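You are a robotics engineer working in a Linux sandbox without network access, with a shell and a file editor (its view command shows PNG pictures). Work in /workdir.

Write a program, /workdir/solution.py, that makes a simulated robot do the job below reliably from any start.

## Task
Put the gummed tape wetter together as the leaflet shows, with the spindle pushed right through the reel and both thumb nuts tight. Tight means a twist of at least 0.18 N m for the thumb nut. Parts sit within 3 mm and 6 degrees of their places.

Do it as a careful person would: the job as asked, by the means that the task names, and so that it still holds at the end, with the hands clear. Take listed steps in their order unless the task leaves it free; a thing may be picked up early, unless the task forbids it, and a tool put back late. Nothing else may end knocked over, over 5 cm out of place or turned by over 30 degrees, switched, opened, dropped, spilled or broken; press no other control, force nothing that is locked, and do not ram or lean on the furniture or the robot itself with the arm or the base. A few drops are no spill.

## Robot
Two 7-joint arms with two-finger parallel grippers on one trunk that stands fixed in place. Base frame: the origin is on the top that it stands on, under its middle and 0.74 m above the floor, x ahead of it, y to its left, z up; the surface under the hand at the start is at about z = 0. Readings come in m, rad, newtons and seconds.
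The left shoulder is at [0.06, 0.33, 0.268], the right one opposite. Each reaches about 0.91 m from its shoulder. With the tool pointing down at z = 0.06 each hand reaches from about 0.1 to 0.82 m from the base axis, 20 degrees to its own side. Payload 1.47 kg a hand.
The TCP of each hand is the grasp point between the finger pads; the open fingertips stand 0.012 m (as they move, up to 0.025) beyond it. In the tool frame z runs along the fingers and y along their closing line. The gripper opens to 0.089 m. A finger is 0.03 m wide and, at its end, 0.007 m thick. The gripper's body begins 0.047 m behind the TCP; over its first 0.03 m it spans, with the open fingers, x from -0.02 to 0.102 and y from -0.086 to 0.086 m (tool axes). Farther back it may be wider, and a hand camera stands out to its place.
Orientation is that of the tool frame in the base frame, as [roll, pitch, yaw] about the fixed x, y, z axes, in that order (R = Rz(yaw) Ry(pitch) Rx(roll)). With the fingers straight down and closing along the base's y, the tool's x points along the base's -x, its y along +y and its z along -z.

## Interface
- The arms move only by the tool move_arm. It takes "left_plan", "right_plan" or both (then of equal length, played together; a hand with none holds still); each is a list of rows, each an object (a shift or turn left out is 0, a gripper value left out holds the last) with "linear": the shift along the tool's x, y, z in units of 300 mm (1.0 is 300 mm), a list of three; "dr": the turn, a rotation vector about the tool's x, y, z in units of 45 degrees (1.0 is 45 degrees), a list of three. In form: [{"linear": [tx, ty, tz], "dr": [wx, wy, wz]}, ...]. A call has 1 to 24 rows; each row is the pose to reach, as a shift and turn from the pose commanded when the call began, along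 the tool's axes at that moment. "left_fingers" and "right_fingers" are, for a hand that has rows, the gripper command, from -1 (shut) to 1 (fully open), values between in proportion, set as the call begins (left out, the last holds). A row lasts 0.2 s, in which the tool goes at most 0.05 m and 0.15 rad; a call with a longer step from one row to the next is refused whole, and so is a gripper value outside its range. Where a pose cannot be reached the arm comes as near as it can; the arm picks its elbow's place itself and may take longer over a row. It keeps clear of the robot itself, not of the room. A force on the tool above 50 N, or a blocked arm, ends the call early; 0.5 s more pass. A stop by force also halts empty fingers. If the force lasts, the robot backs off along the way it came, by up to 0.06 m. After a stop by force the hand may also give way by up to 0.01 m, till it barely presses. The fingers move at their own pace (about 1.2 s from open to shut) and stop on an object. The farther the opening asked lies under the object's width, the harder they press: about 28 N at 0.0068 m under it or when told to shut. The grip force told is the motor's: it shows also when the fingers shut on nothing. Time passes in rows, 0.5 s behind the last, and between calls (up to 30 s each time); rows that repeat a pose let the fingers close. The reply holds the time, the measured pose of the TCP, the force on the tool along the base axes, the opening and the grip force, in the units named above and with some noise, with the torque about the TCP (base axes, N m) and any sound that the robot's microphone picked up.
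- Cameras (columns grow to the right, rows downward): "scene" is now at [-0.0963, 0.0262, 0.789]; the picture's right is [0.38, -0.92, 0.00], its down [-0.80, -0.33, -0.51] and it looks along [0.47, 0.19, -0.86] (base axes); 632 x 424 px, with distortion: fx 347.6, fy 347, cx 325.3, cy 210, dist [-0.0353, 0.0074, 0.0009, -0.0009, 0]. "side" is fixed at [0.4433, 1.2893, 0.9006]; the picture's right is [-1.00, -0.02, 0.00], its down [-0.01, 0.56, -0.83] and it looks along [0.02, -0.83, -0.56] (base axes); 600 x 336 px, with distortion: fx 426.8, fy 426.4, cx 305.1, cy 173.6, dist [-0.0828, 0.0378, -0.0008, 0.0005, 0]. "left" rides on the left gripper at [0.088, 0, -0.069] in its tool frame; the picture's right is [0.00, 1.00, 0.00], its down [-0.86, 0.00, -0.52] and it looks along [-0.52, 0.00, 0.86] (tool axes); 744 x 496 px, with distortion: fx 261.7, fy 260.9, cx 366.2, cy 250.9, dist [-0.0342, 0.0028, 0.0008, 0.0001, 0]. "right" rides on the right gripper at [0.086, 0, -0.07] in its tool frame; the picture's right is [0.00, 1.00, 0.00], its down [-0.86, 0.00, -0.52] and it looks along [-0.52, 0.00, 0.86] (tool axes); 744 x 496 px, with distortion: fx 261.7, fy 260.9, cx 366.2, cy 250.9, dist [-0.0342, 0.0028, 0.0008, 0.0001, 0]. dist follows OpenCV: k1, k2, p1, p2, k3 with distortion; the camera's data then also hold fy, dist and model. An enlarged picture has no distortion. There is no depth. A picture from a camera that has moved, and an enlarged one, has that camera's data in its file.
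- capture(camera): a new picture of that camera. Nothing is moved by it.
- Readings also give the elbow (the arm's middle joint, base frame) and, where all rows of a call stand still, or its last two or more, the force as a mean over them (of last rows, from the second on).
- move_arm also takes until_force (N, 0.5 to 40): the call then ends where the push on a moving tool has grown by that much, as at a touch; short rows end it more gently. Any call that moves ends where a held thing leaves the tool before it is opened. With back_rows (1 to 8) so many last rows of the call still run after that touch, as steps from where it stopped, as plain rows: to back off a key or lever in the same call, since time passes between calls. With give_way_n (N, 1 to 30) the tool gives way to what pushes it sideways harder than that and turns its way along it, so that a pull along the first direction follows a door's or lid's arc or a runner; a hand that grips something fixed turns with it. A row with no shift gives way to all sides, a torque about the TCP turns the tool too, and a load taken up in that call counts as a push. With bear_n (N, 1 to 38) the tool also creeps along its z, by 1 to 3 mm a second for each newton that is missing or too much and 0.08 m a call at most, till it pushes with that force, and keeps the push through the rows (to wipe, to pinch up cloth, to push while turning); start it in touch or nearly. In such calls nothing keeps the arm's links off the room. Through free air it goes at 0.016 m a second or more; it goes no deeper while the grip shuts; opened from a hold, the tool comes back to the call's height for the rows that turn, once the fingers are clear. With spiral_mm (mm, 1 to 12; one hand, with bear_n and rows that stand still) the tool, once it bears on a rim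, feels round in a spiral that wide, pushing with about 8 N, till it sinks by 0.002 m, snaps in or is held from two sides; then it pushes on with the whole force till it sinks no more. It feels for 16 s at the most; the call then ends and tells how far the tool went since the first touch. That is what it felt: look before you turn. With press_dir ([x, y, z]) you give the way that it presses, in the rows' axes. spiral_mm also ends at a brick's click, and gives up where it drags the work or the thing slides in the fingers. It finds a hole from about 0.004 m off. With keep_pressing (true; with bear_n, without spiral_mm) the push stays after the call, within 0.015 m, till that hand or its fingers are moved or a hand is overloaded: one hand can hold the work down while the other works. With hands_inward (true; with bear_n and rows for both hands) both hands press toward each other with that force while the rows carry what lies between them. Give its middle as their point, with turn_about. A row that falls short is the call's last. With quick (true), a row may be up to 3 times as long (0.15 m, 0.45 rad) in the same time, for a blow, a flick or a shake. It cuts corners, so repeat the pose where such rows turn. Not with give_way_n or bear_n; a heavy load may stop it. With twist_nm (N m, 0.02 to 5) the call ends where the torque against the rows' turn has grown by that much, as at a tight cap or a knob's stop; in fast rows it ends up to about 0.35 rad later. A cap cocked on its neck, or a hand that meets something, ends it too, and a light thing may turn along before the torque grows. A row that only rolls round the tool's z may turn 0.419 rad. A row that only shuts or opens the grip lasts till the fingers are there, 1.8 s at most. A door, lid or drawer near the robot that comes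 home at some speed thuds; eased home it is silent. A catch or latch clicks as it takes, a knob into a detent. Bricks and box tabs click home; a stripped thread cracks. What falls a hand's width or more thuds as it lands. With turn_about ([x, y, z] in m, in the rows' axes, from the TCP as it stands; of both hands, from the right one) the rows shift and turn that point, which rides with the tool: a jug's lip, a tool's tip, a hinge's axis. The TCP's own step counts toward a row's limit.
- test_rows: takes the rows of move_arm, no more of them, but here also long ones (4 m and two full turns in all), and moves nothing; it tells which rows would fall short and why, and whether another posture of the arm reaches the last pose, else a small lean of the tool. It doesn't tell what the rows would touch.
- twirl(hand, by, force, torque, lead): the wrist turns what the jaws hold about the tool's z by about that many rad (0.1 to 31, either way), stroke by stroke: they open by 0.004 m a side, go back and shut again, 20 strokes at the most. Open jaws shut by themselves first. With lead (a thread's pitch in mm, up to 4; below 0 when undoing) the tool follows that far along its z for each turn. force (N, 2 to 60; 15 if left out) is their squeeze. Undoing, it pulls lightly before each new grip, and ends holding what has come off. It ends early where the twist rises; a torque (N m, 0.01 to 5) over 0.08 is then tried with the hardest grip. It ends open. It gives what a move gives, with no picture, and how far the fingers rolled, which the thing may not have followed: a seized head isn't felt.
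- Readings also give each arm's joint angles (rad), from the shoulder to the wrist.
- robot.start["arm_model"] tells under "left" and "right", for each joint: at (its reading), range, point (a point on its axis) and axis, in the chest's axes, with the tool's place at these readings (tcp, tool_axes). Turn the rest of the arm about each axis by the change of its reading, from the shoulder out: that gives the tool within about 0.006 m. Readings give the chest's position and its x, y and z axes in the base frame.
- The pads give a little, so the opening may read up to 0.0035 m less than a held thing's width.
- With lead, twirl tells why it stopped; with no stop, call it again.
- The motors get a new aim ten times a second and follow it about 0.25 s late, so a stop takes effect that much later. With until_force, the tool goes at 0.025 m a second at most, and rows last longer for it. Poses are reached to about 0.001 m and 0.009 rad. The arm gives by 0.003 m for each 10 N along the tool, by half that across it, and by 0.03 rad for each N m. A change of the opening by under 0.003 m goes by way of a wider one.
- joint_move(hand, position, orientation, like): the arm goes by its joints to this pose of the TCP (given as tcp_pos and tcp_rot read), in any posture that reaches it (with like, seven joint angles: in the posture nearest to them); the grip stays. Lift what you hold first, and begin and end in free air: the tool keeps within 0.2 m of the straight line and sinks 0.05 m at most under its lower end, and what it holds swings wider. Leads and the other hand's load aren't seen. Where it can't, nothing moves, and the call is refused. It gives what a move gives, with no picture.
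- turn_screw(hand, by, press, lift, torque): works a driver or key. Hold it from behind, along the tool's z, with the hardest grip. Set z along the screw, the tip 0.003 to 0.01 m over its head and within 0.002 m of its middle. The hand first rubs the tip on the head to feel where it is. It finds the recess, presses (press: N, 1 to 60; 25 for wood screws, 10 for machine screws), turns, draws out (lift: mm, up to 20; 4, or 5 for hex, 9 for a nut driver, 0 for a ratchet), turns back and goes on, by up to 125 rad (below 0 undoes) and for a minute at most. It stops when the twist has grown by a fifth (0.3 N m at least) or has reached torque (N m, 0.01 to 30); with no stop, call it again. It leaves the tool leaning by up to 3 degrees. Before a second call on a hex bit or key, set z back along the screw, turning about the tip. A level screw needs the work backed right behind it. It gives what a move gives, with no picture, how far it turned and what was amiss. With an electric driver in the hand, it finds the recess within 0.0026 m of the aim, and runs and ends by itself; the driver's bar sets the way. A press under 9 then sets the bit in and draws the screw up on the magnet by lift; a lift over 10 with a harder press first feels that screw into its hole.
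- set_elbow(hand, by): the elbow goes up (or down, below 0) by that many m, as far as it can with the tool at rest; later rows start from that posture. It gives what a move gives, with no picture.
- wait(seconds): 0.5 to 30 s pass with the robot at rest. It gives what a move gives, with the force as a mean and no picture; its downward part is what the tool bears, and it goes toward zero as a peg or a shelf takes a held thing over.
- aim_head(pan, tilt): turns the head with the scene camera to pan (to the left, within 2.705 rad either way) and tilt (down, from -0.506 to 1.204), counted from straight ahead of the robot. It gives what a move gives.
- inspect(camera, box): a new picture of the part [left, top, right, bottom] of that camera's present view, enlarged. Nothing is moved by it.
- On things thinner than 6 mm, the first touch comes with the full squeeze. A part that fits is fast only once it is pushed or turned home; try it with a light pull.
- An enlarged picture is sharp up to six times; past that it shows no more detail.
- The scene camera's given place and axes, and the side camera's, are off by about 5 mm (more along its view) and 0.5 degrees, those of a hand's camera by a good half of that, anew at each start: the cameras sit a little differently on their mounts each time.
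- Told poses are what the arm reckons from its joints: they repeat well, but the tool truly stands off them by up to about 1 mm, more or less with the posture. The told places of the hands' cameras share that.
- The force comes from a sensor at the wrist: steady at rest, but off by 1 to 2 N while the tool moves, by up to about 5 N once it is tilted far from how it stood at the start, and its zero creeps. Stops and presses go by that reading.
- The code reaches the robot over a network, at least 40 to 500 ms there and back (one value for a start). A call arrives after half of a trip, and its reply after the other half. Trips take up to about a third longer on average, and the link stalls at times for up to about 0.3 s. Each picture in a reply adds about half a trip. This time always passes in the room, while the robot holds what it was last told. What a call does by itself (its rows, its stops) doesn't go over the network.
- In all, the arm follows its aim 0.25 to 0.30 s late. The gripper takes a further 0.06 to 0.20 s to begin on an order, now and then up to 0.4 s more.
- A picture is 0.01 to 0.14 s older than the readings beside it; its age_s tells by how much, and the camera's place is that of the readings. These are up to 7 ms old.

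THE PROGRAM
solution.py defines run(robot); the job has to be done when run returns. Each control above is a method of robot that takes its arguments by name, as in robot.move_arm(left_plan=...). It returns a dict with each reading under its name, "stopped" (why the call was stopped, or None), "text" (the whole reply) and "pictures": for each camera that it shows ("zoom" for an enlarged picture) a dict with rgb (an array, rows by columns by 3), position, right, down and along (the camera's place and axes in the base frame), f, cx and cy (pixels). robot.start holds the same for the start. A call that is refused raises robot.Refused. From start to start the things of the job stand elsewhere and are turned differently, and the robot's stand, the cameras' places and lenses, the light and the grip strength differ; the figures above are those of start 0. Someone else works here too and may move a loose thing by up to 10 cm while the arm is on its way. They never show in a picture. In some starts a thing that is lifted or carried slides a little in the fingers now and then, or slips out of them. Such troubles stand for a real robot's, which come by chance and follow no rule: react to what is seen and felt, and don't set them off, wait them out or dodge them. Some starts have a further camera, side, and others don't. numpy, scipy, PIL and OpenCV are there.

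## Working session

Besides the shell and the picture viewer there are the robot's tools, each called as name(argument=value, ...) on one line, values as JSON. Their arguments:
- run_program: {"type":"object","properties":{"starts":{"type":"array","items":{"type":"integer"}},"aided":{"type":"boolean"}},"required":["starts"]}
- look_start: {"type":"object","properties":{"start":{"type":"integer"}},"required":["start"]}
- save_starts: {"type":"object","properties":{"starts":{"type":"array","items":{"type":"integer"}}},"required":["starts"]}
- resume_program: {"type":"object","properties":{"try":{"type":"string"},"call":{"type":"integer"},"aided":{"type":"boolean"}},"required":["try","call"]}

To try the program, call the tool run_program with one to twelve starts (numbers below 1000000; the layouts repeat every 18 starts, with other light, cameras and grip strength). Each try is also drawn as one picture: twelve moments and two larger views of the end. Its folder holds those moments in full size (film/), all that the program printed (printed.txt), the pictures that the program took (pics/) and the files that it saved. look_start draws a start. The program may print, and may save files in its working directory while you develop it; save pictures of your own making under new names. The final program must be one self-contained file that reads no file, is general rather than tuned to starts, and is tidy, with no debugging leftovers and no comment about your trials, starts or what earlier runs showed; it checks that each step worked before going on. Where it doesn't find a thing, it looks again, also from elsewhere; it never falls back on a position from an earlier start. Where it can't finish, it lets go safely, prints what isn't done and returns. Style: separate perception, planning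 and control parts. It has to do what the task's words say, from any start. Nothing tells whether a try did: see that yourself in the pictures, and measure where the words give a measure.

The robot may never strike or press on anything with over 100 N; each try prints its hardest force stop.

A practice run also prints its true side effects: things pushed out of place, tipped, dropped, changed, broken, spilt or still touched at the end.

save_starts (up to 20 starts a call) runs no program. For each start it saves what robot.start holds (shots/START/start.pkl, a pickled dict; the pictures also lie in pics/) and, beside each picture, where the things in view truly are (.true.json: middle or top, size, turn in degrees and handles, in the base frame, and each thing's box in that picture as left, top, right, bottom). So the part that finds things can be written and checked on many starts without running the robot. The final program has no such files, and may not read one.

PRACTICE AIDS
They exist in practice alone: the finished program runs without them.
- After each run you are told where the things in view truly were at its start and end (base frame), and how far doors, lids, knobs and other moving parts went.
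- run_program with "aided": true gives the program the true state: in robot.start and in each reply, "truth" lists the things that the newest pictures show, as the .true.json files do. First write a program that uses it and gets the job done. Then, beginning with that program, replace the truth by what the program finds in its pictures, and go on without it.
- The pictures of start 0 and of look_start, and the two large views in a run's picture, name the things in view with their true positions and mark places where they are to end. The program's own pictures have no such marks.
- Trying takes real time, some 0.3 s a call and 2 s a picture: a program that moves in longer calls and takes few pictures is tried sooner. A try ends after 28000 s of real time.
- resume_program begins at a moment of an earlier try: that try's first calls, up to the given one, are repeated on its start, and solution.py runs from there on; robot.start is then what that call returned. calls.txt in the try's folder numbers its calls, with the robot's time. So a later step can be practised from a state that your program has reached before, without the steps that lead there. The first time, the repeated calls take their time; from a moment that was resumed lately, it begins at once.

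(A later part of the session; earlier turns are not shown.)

View /workdir/tmp/m38.png

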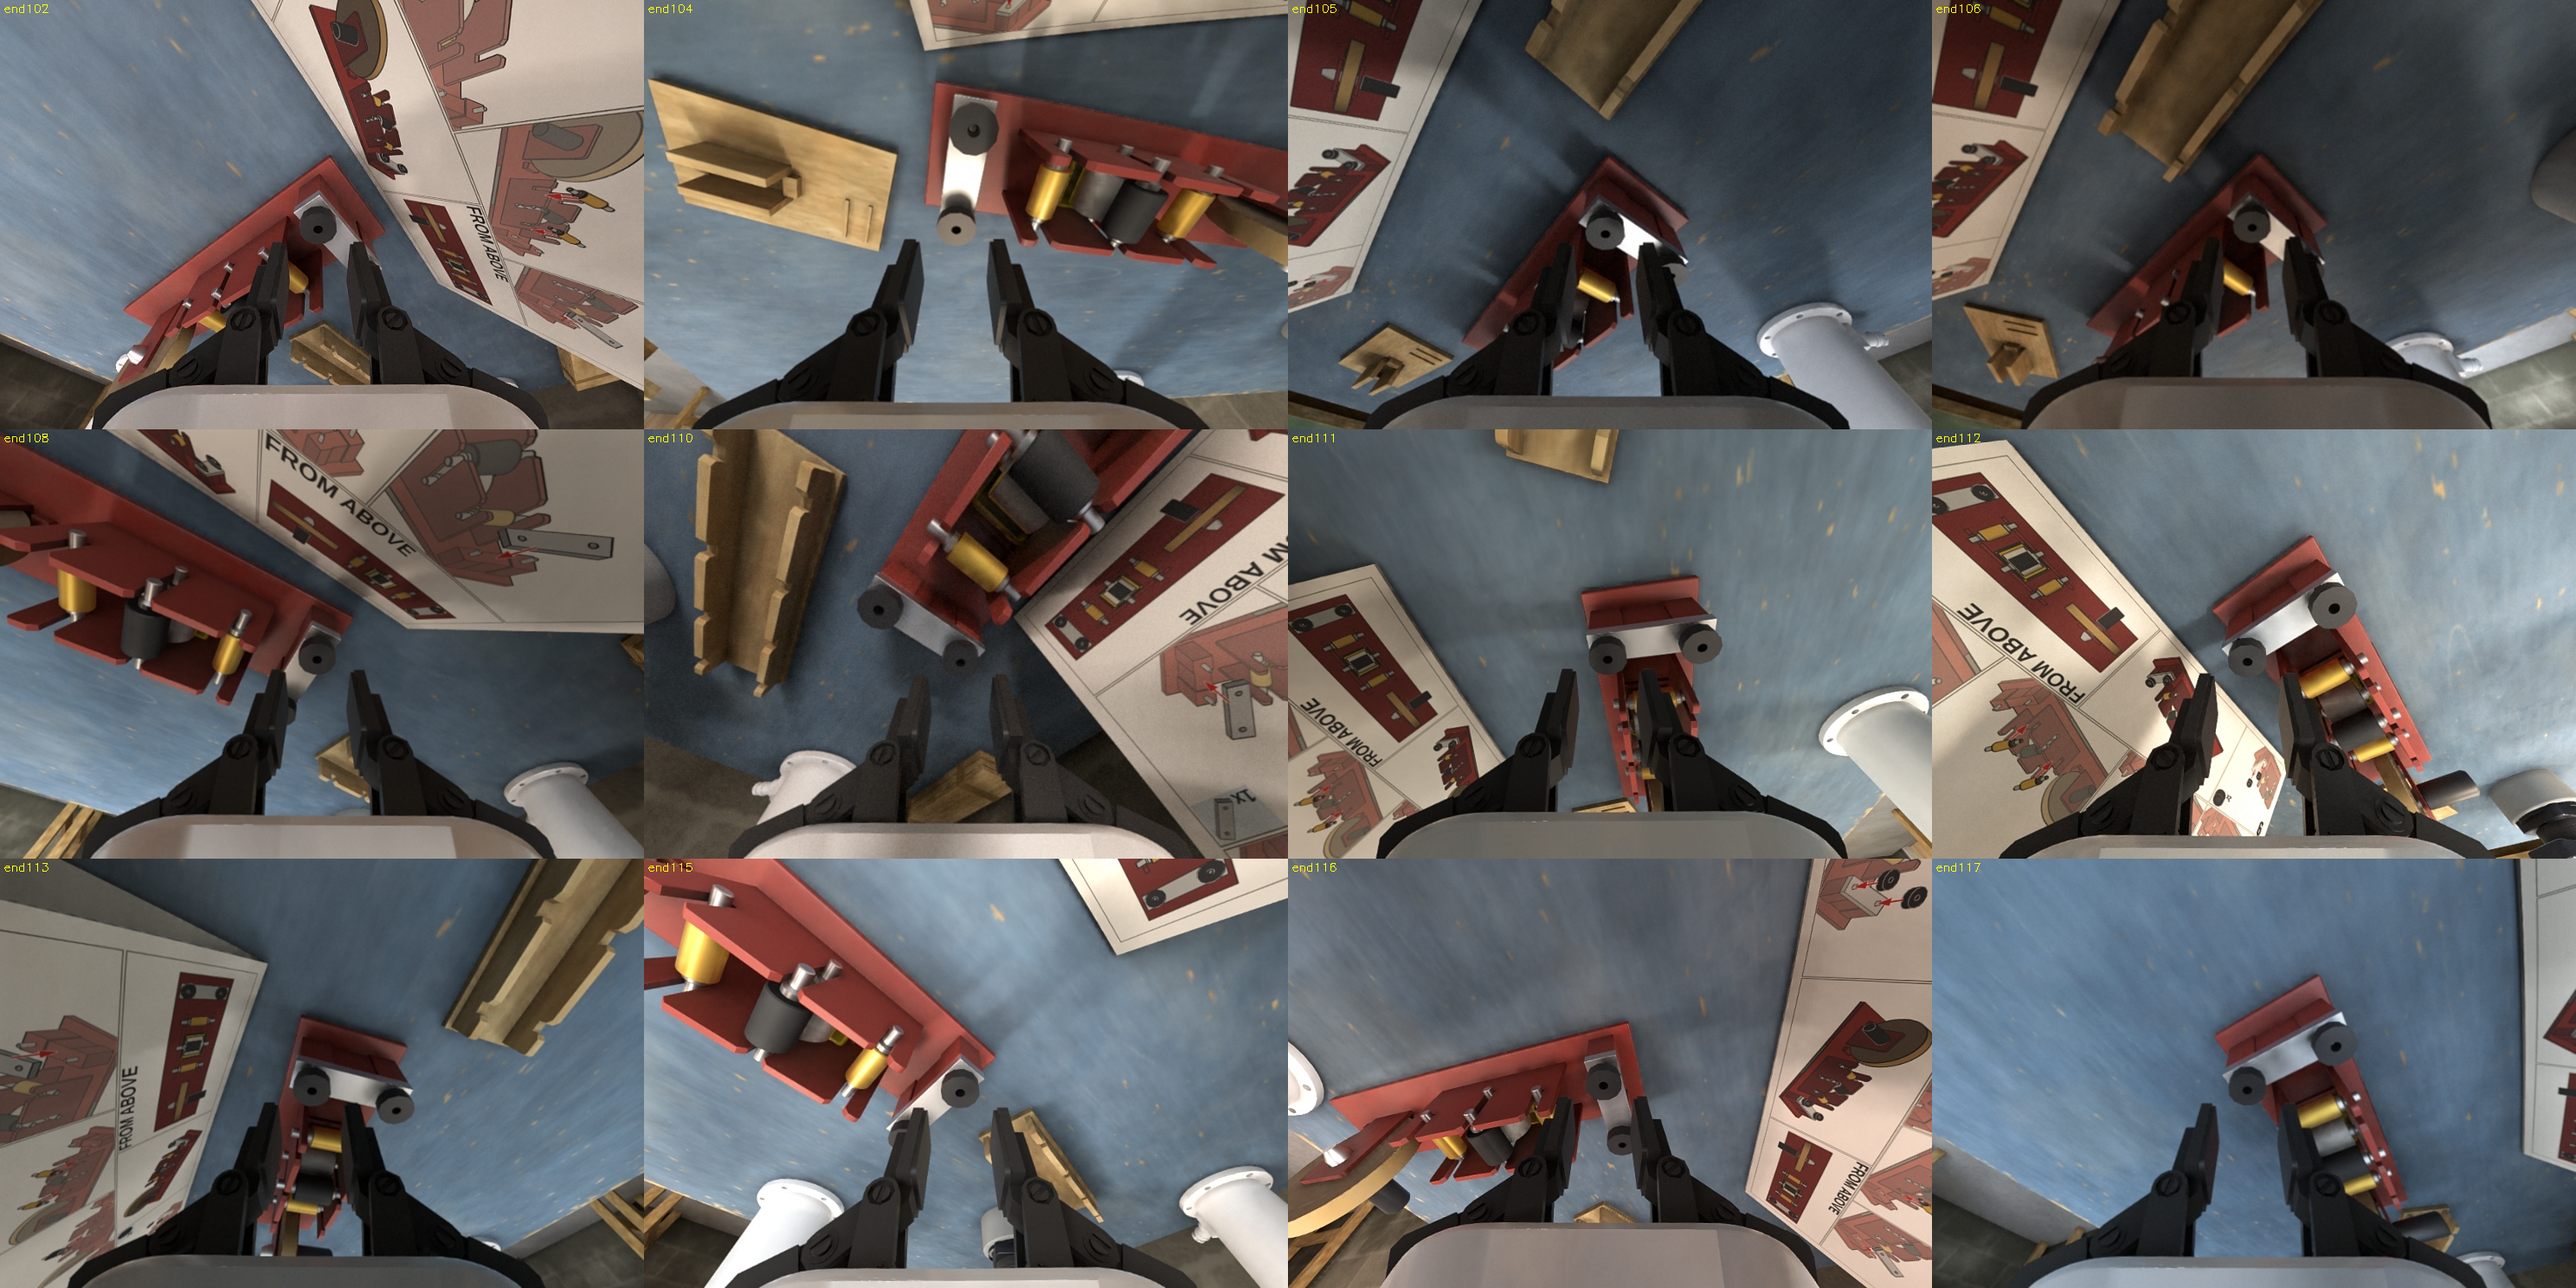

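View /workdir/tmp/m38b.png

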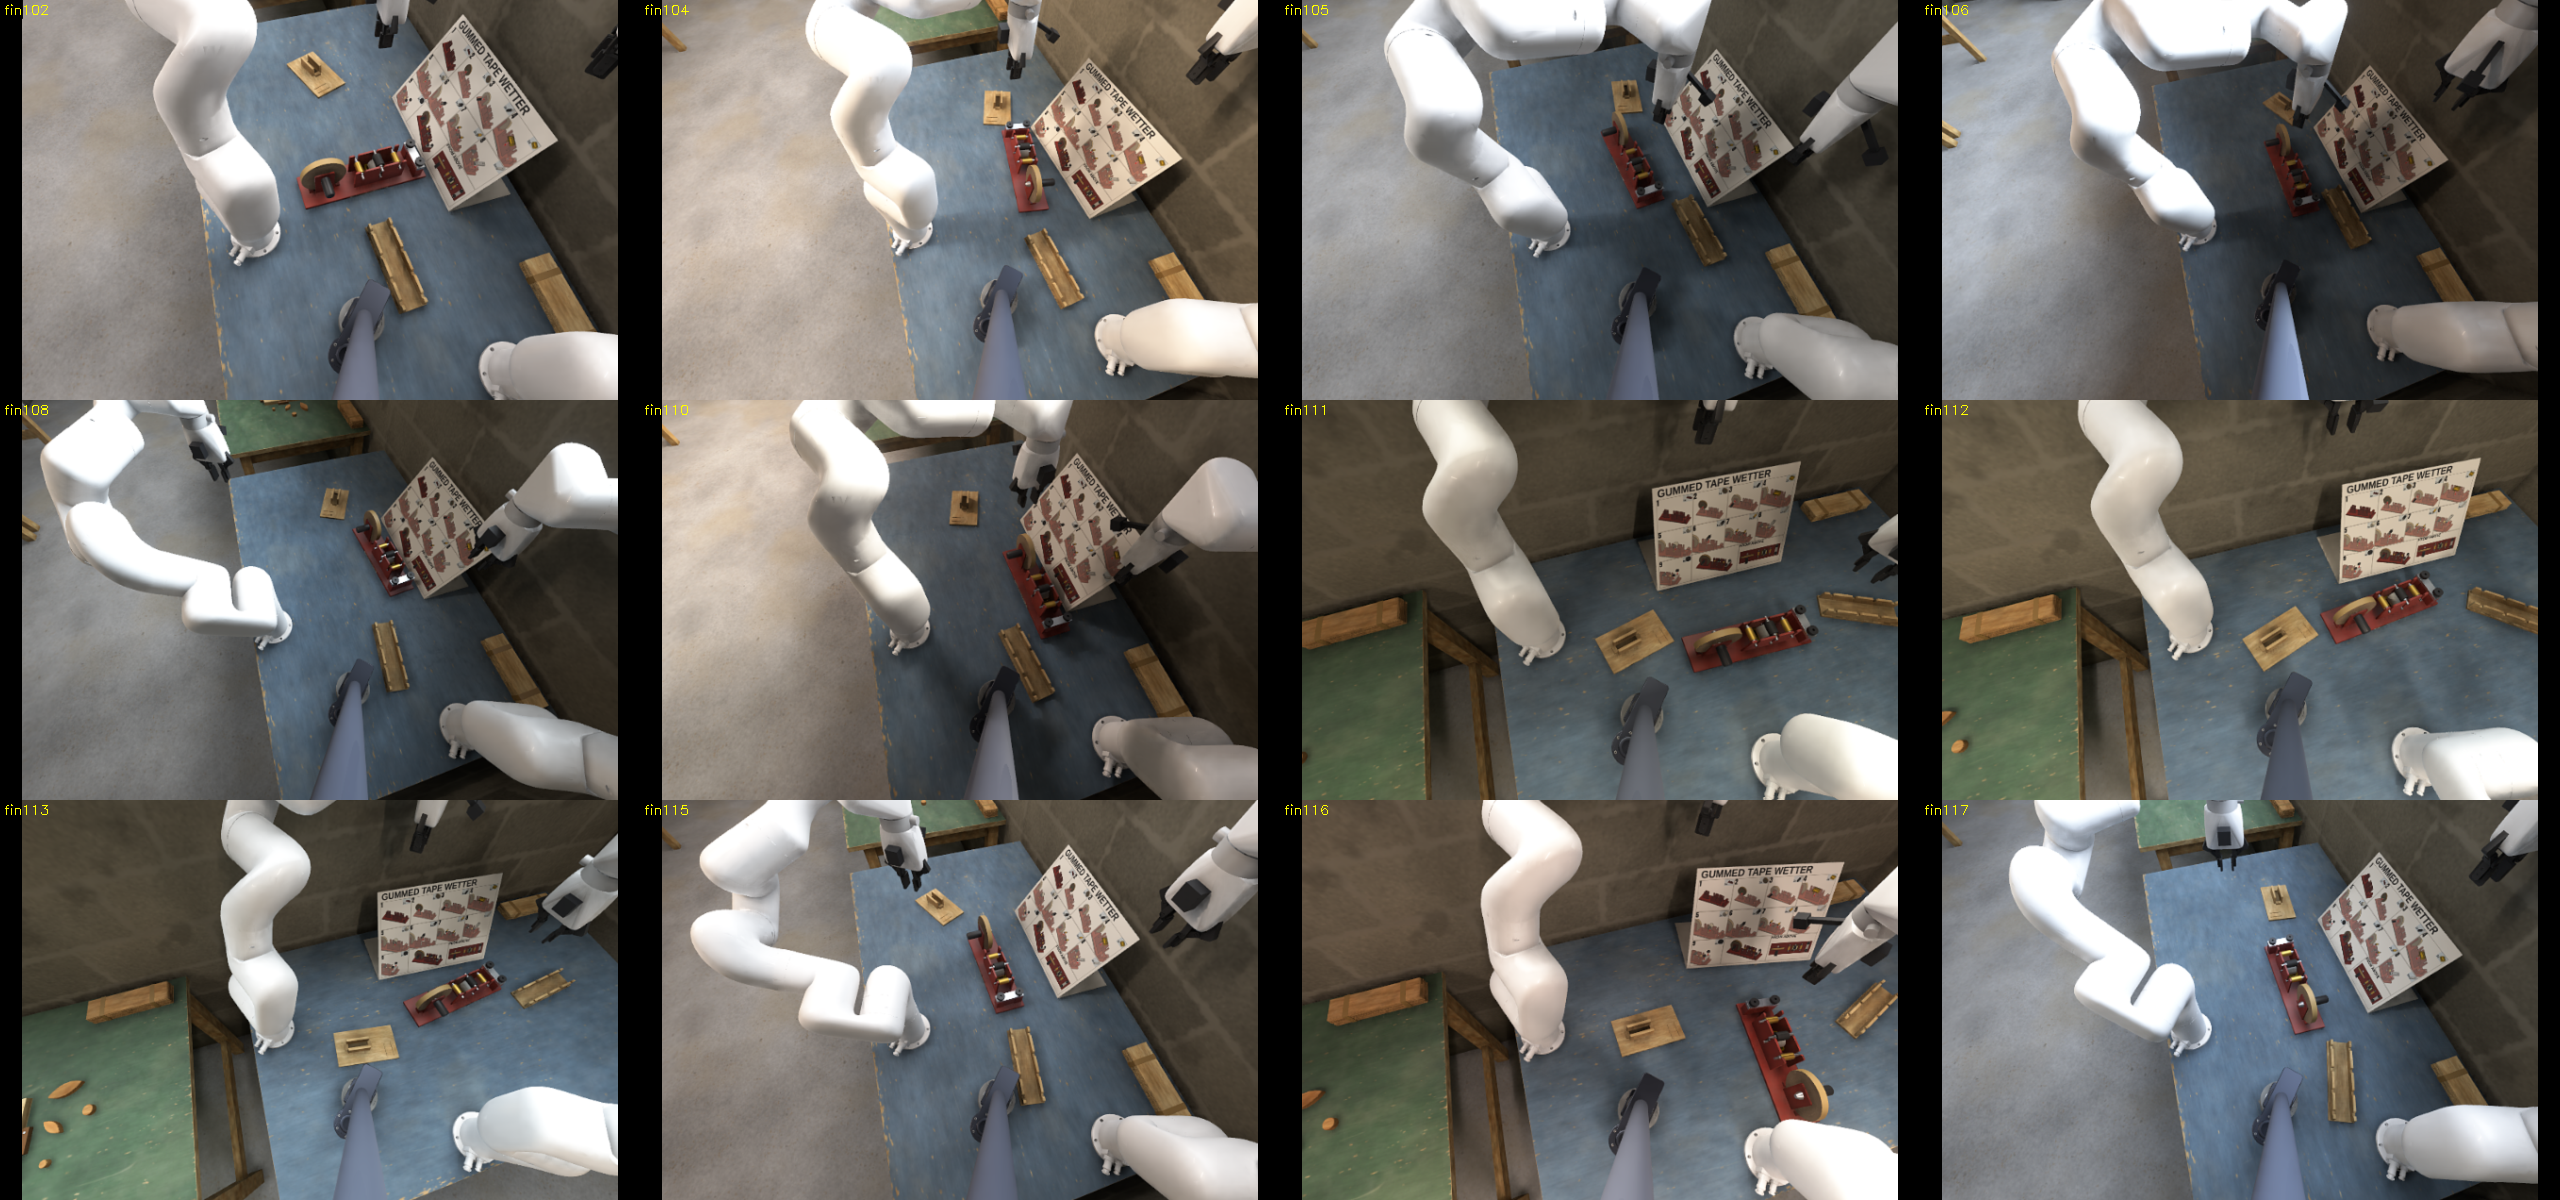

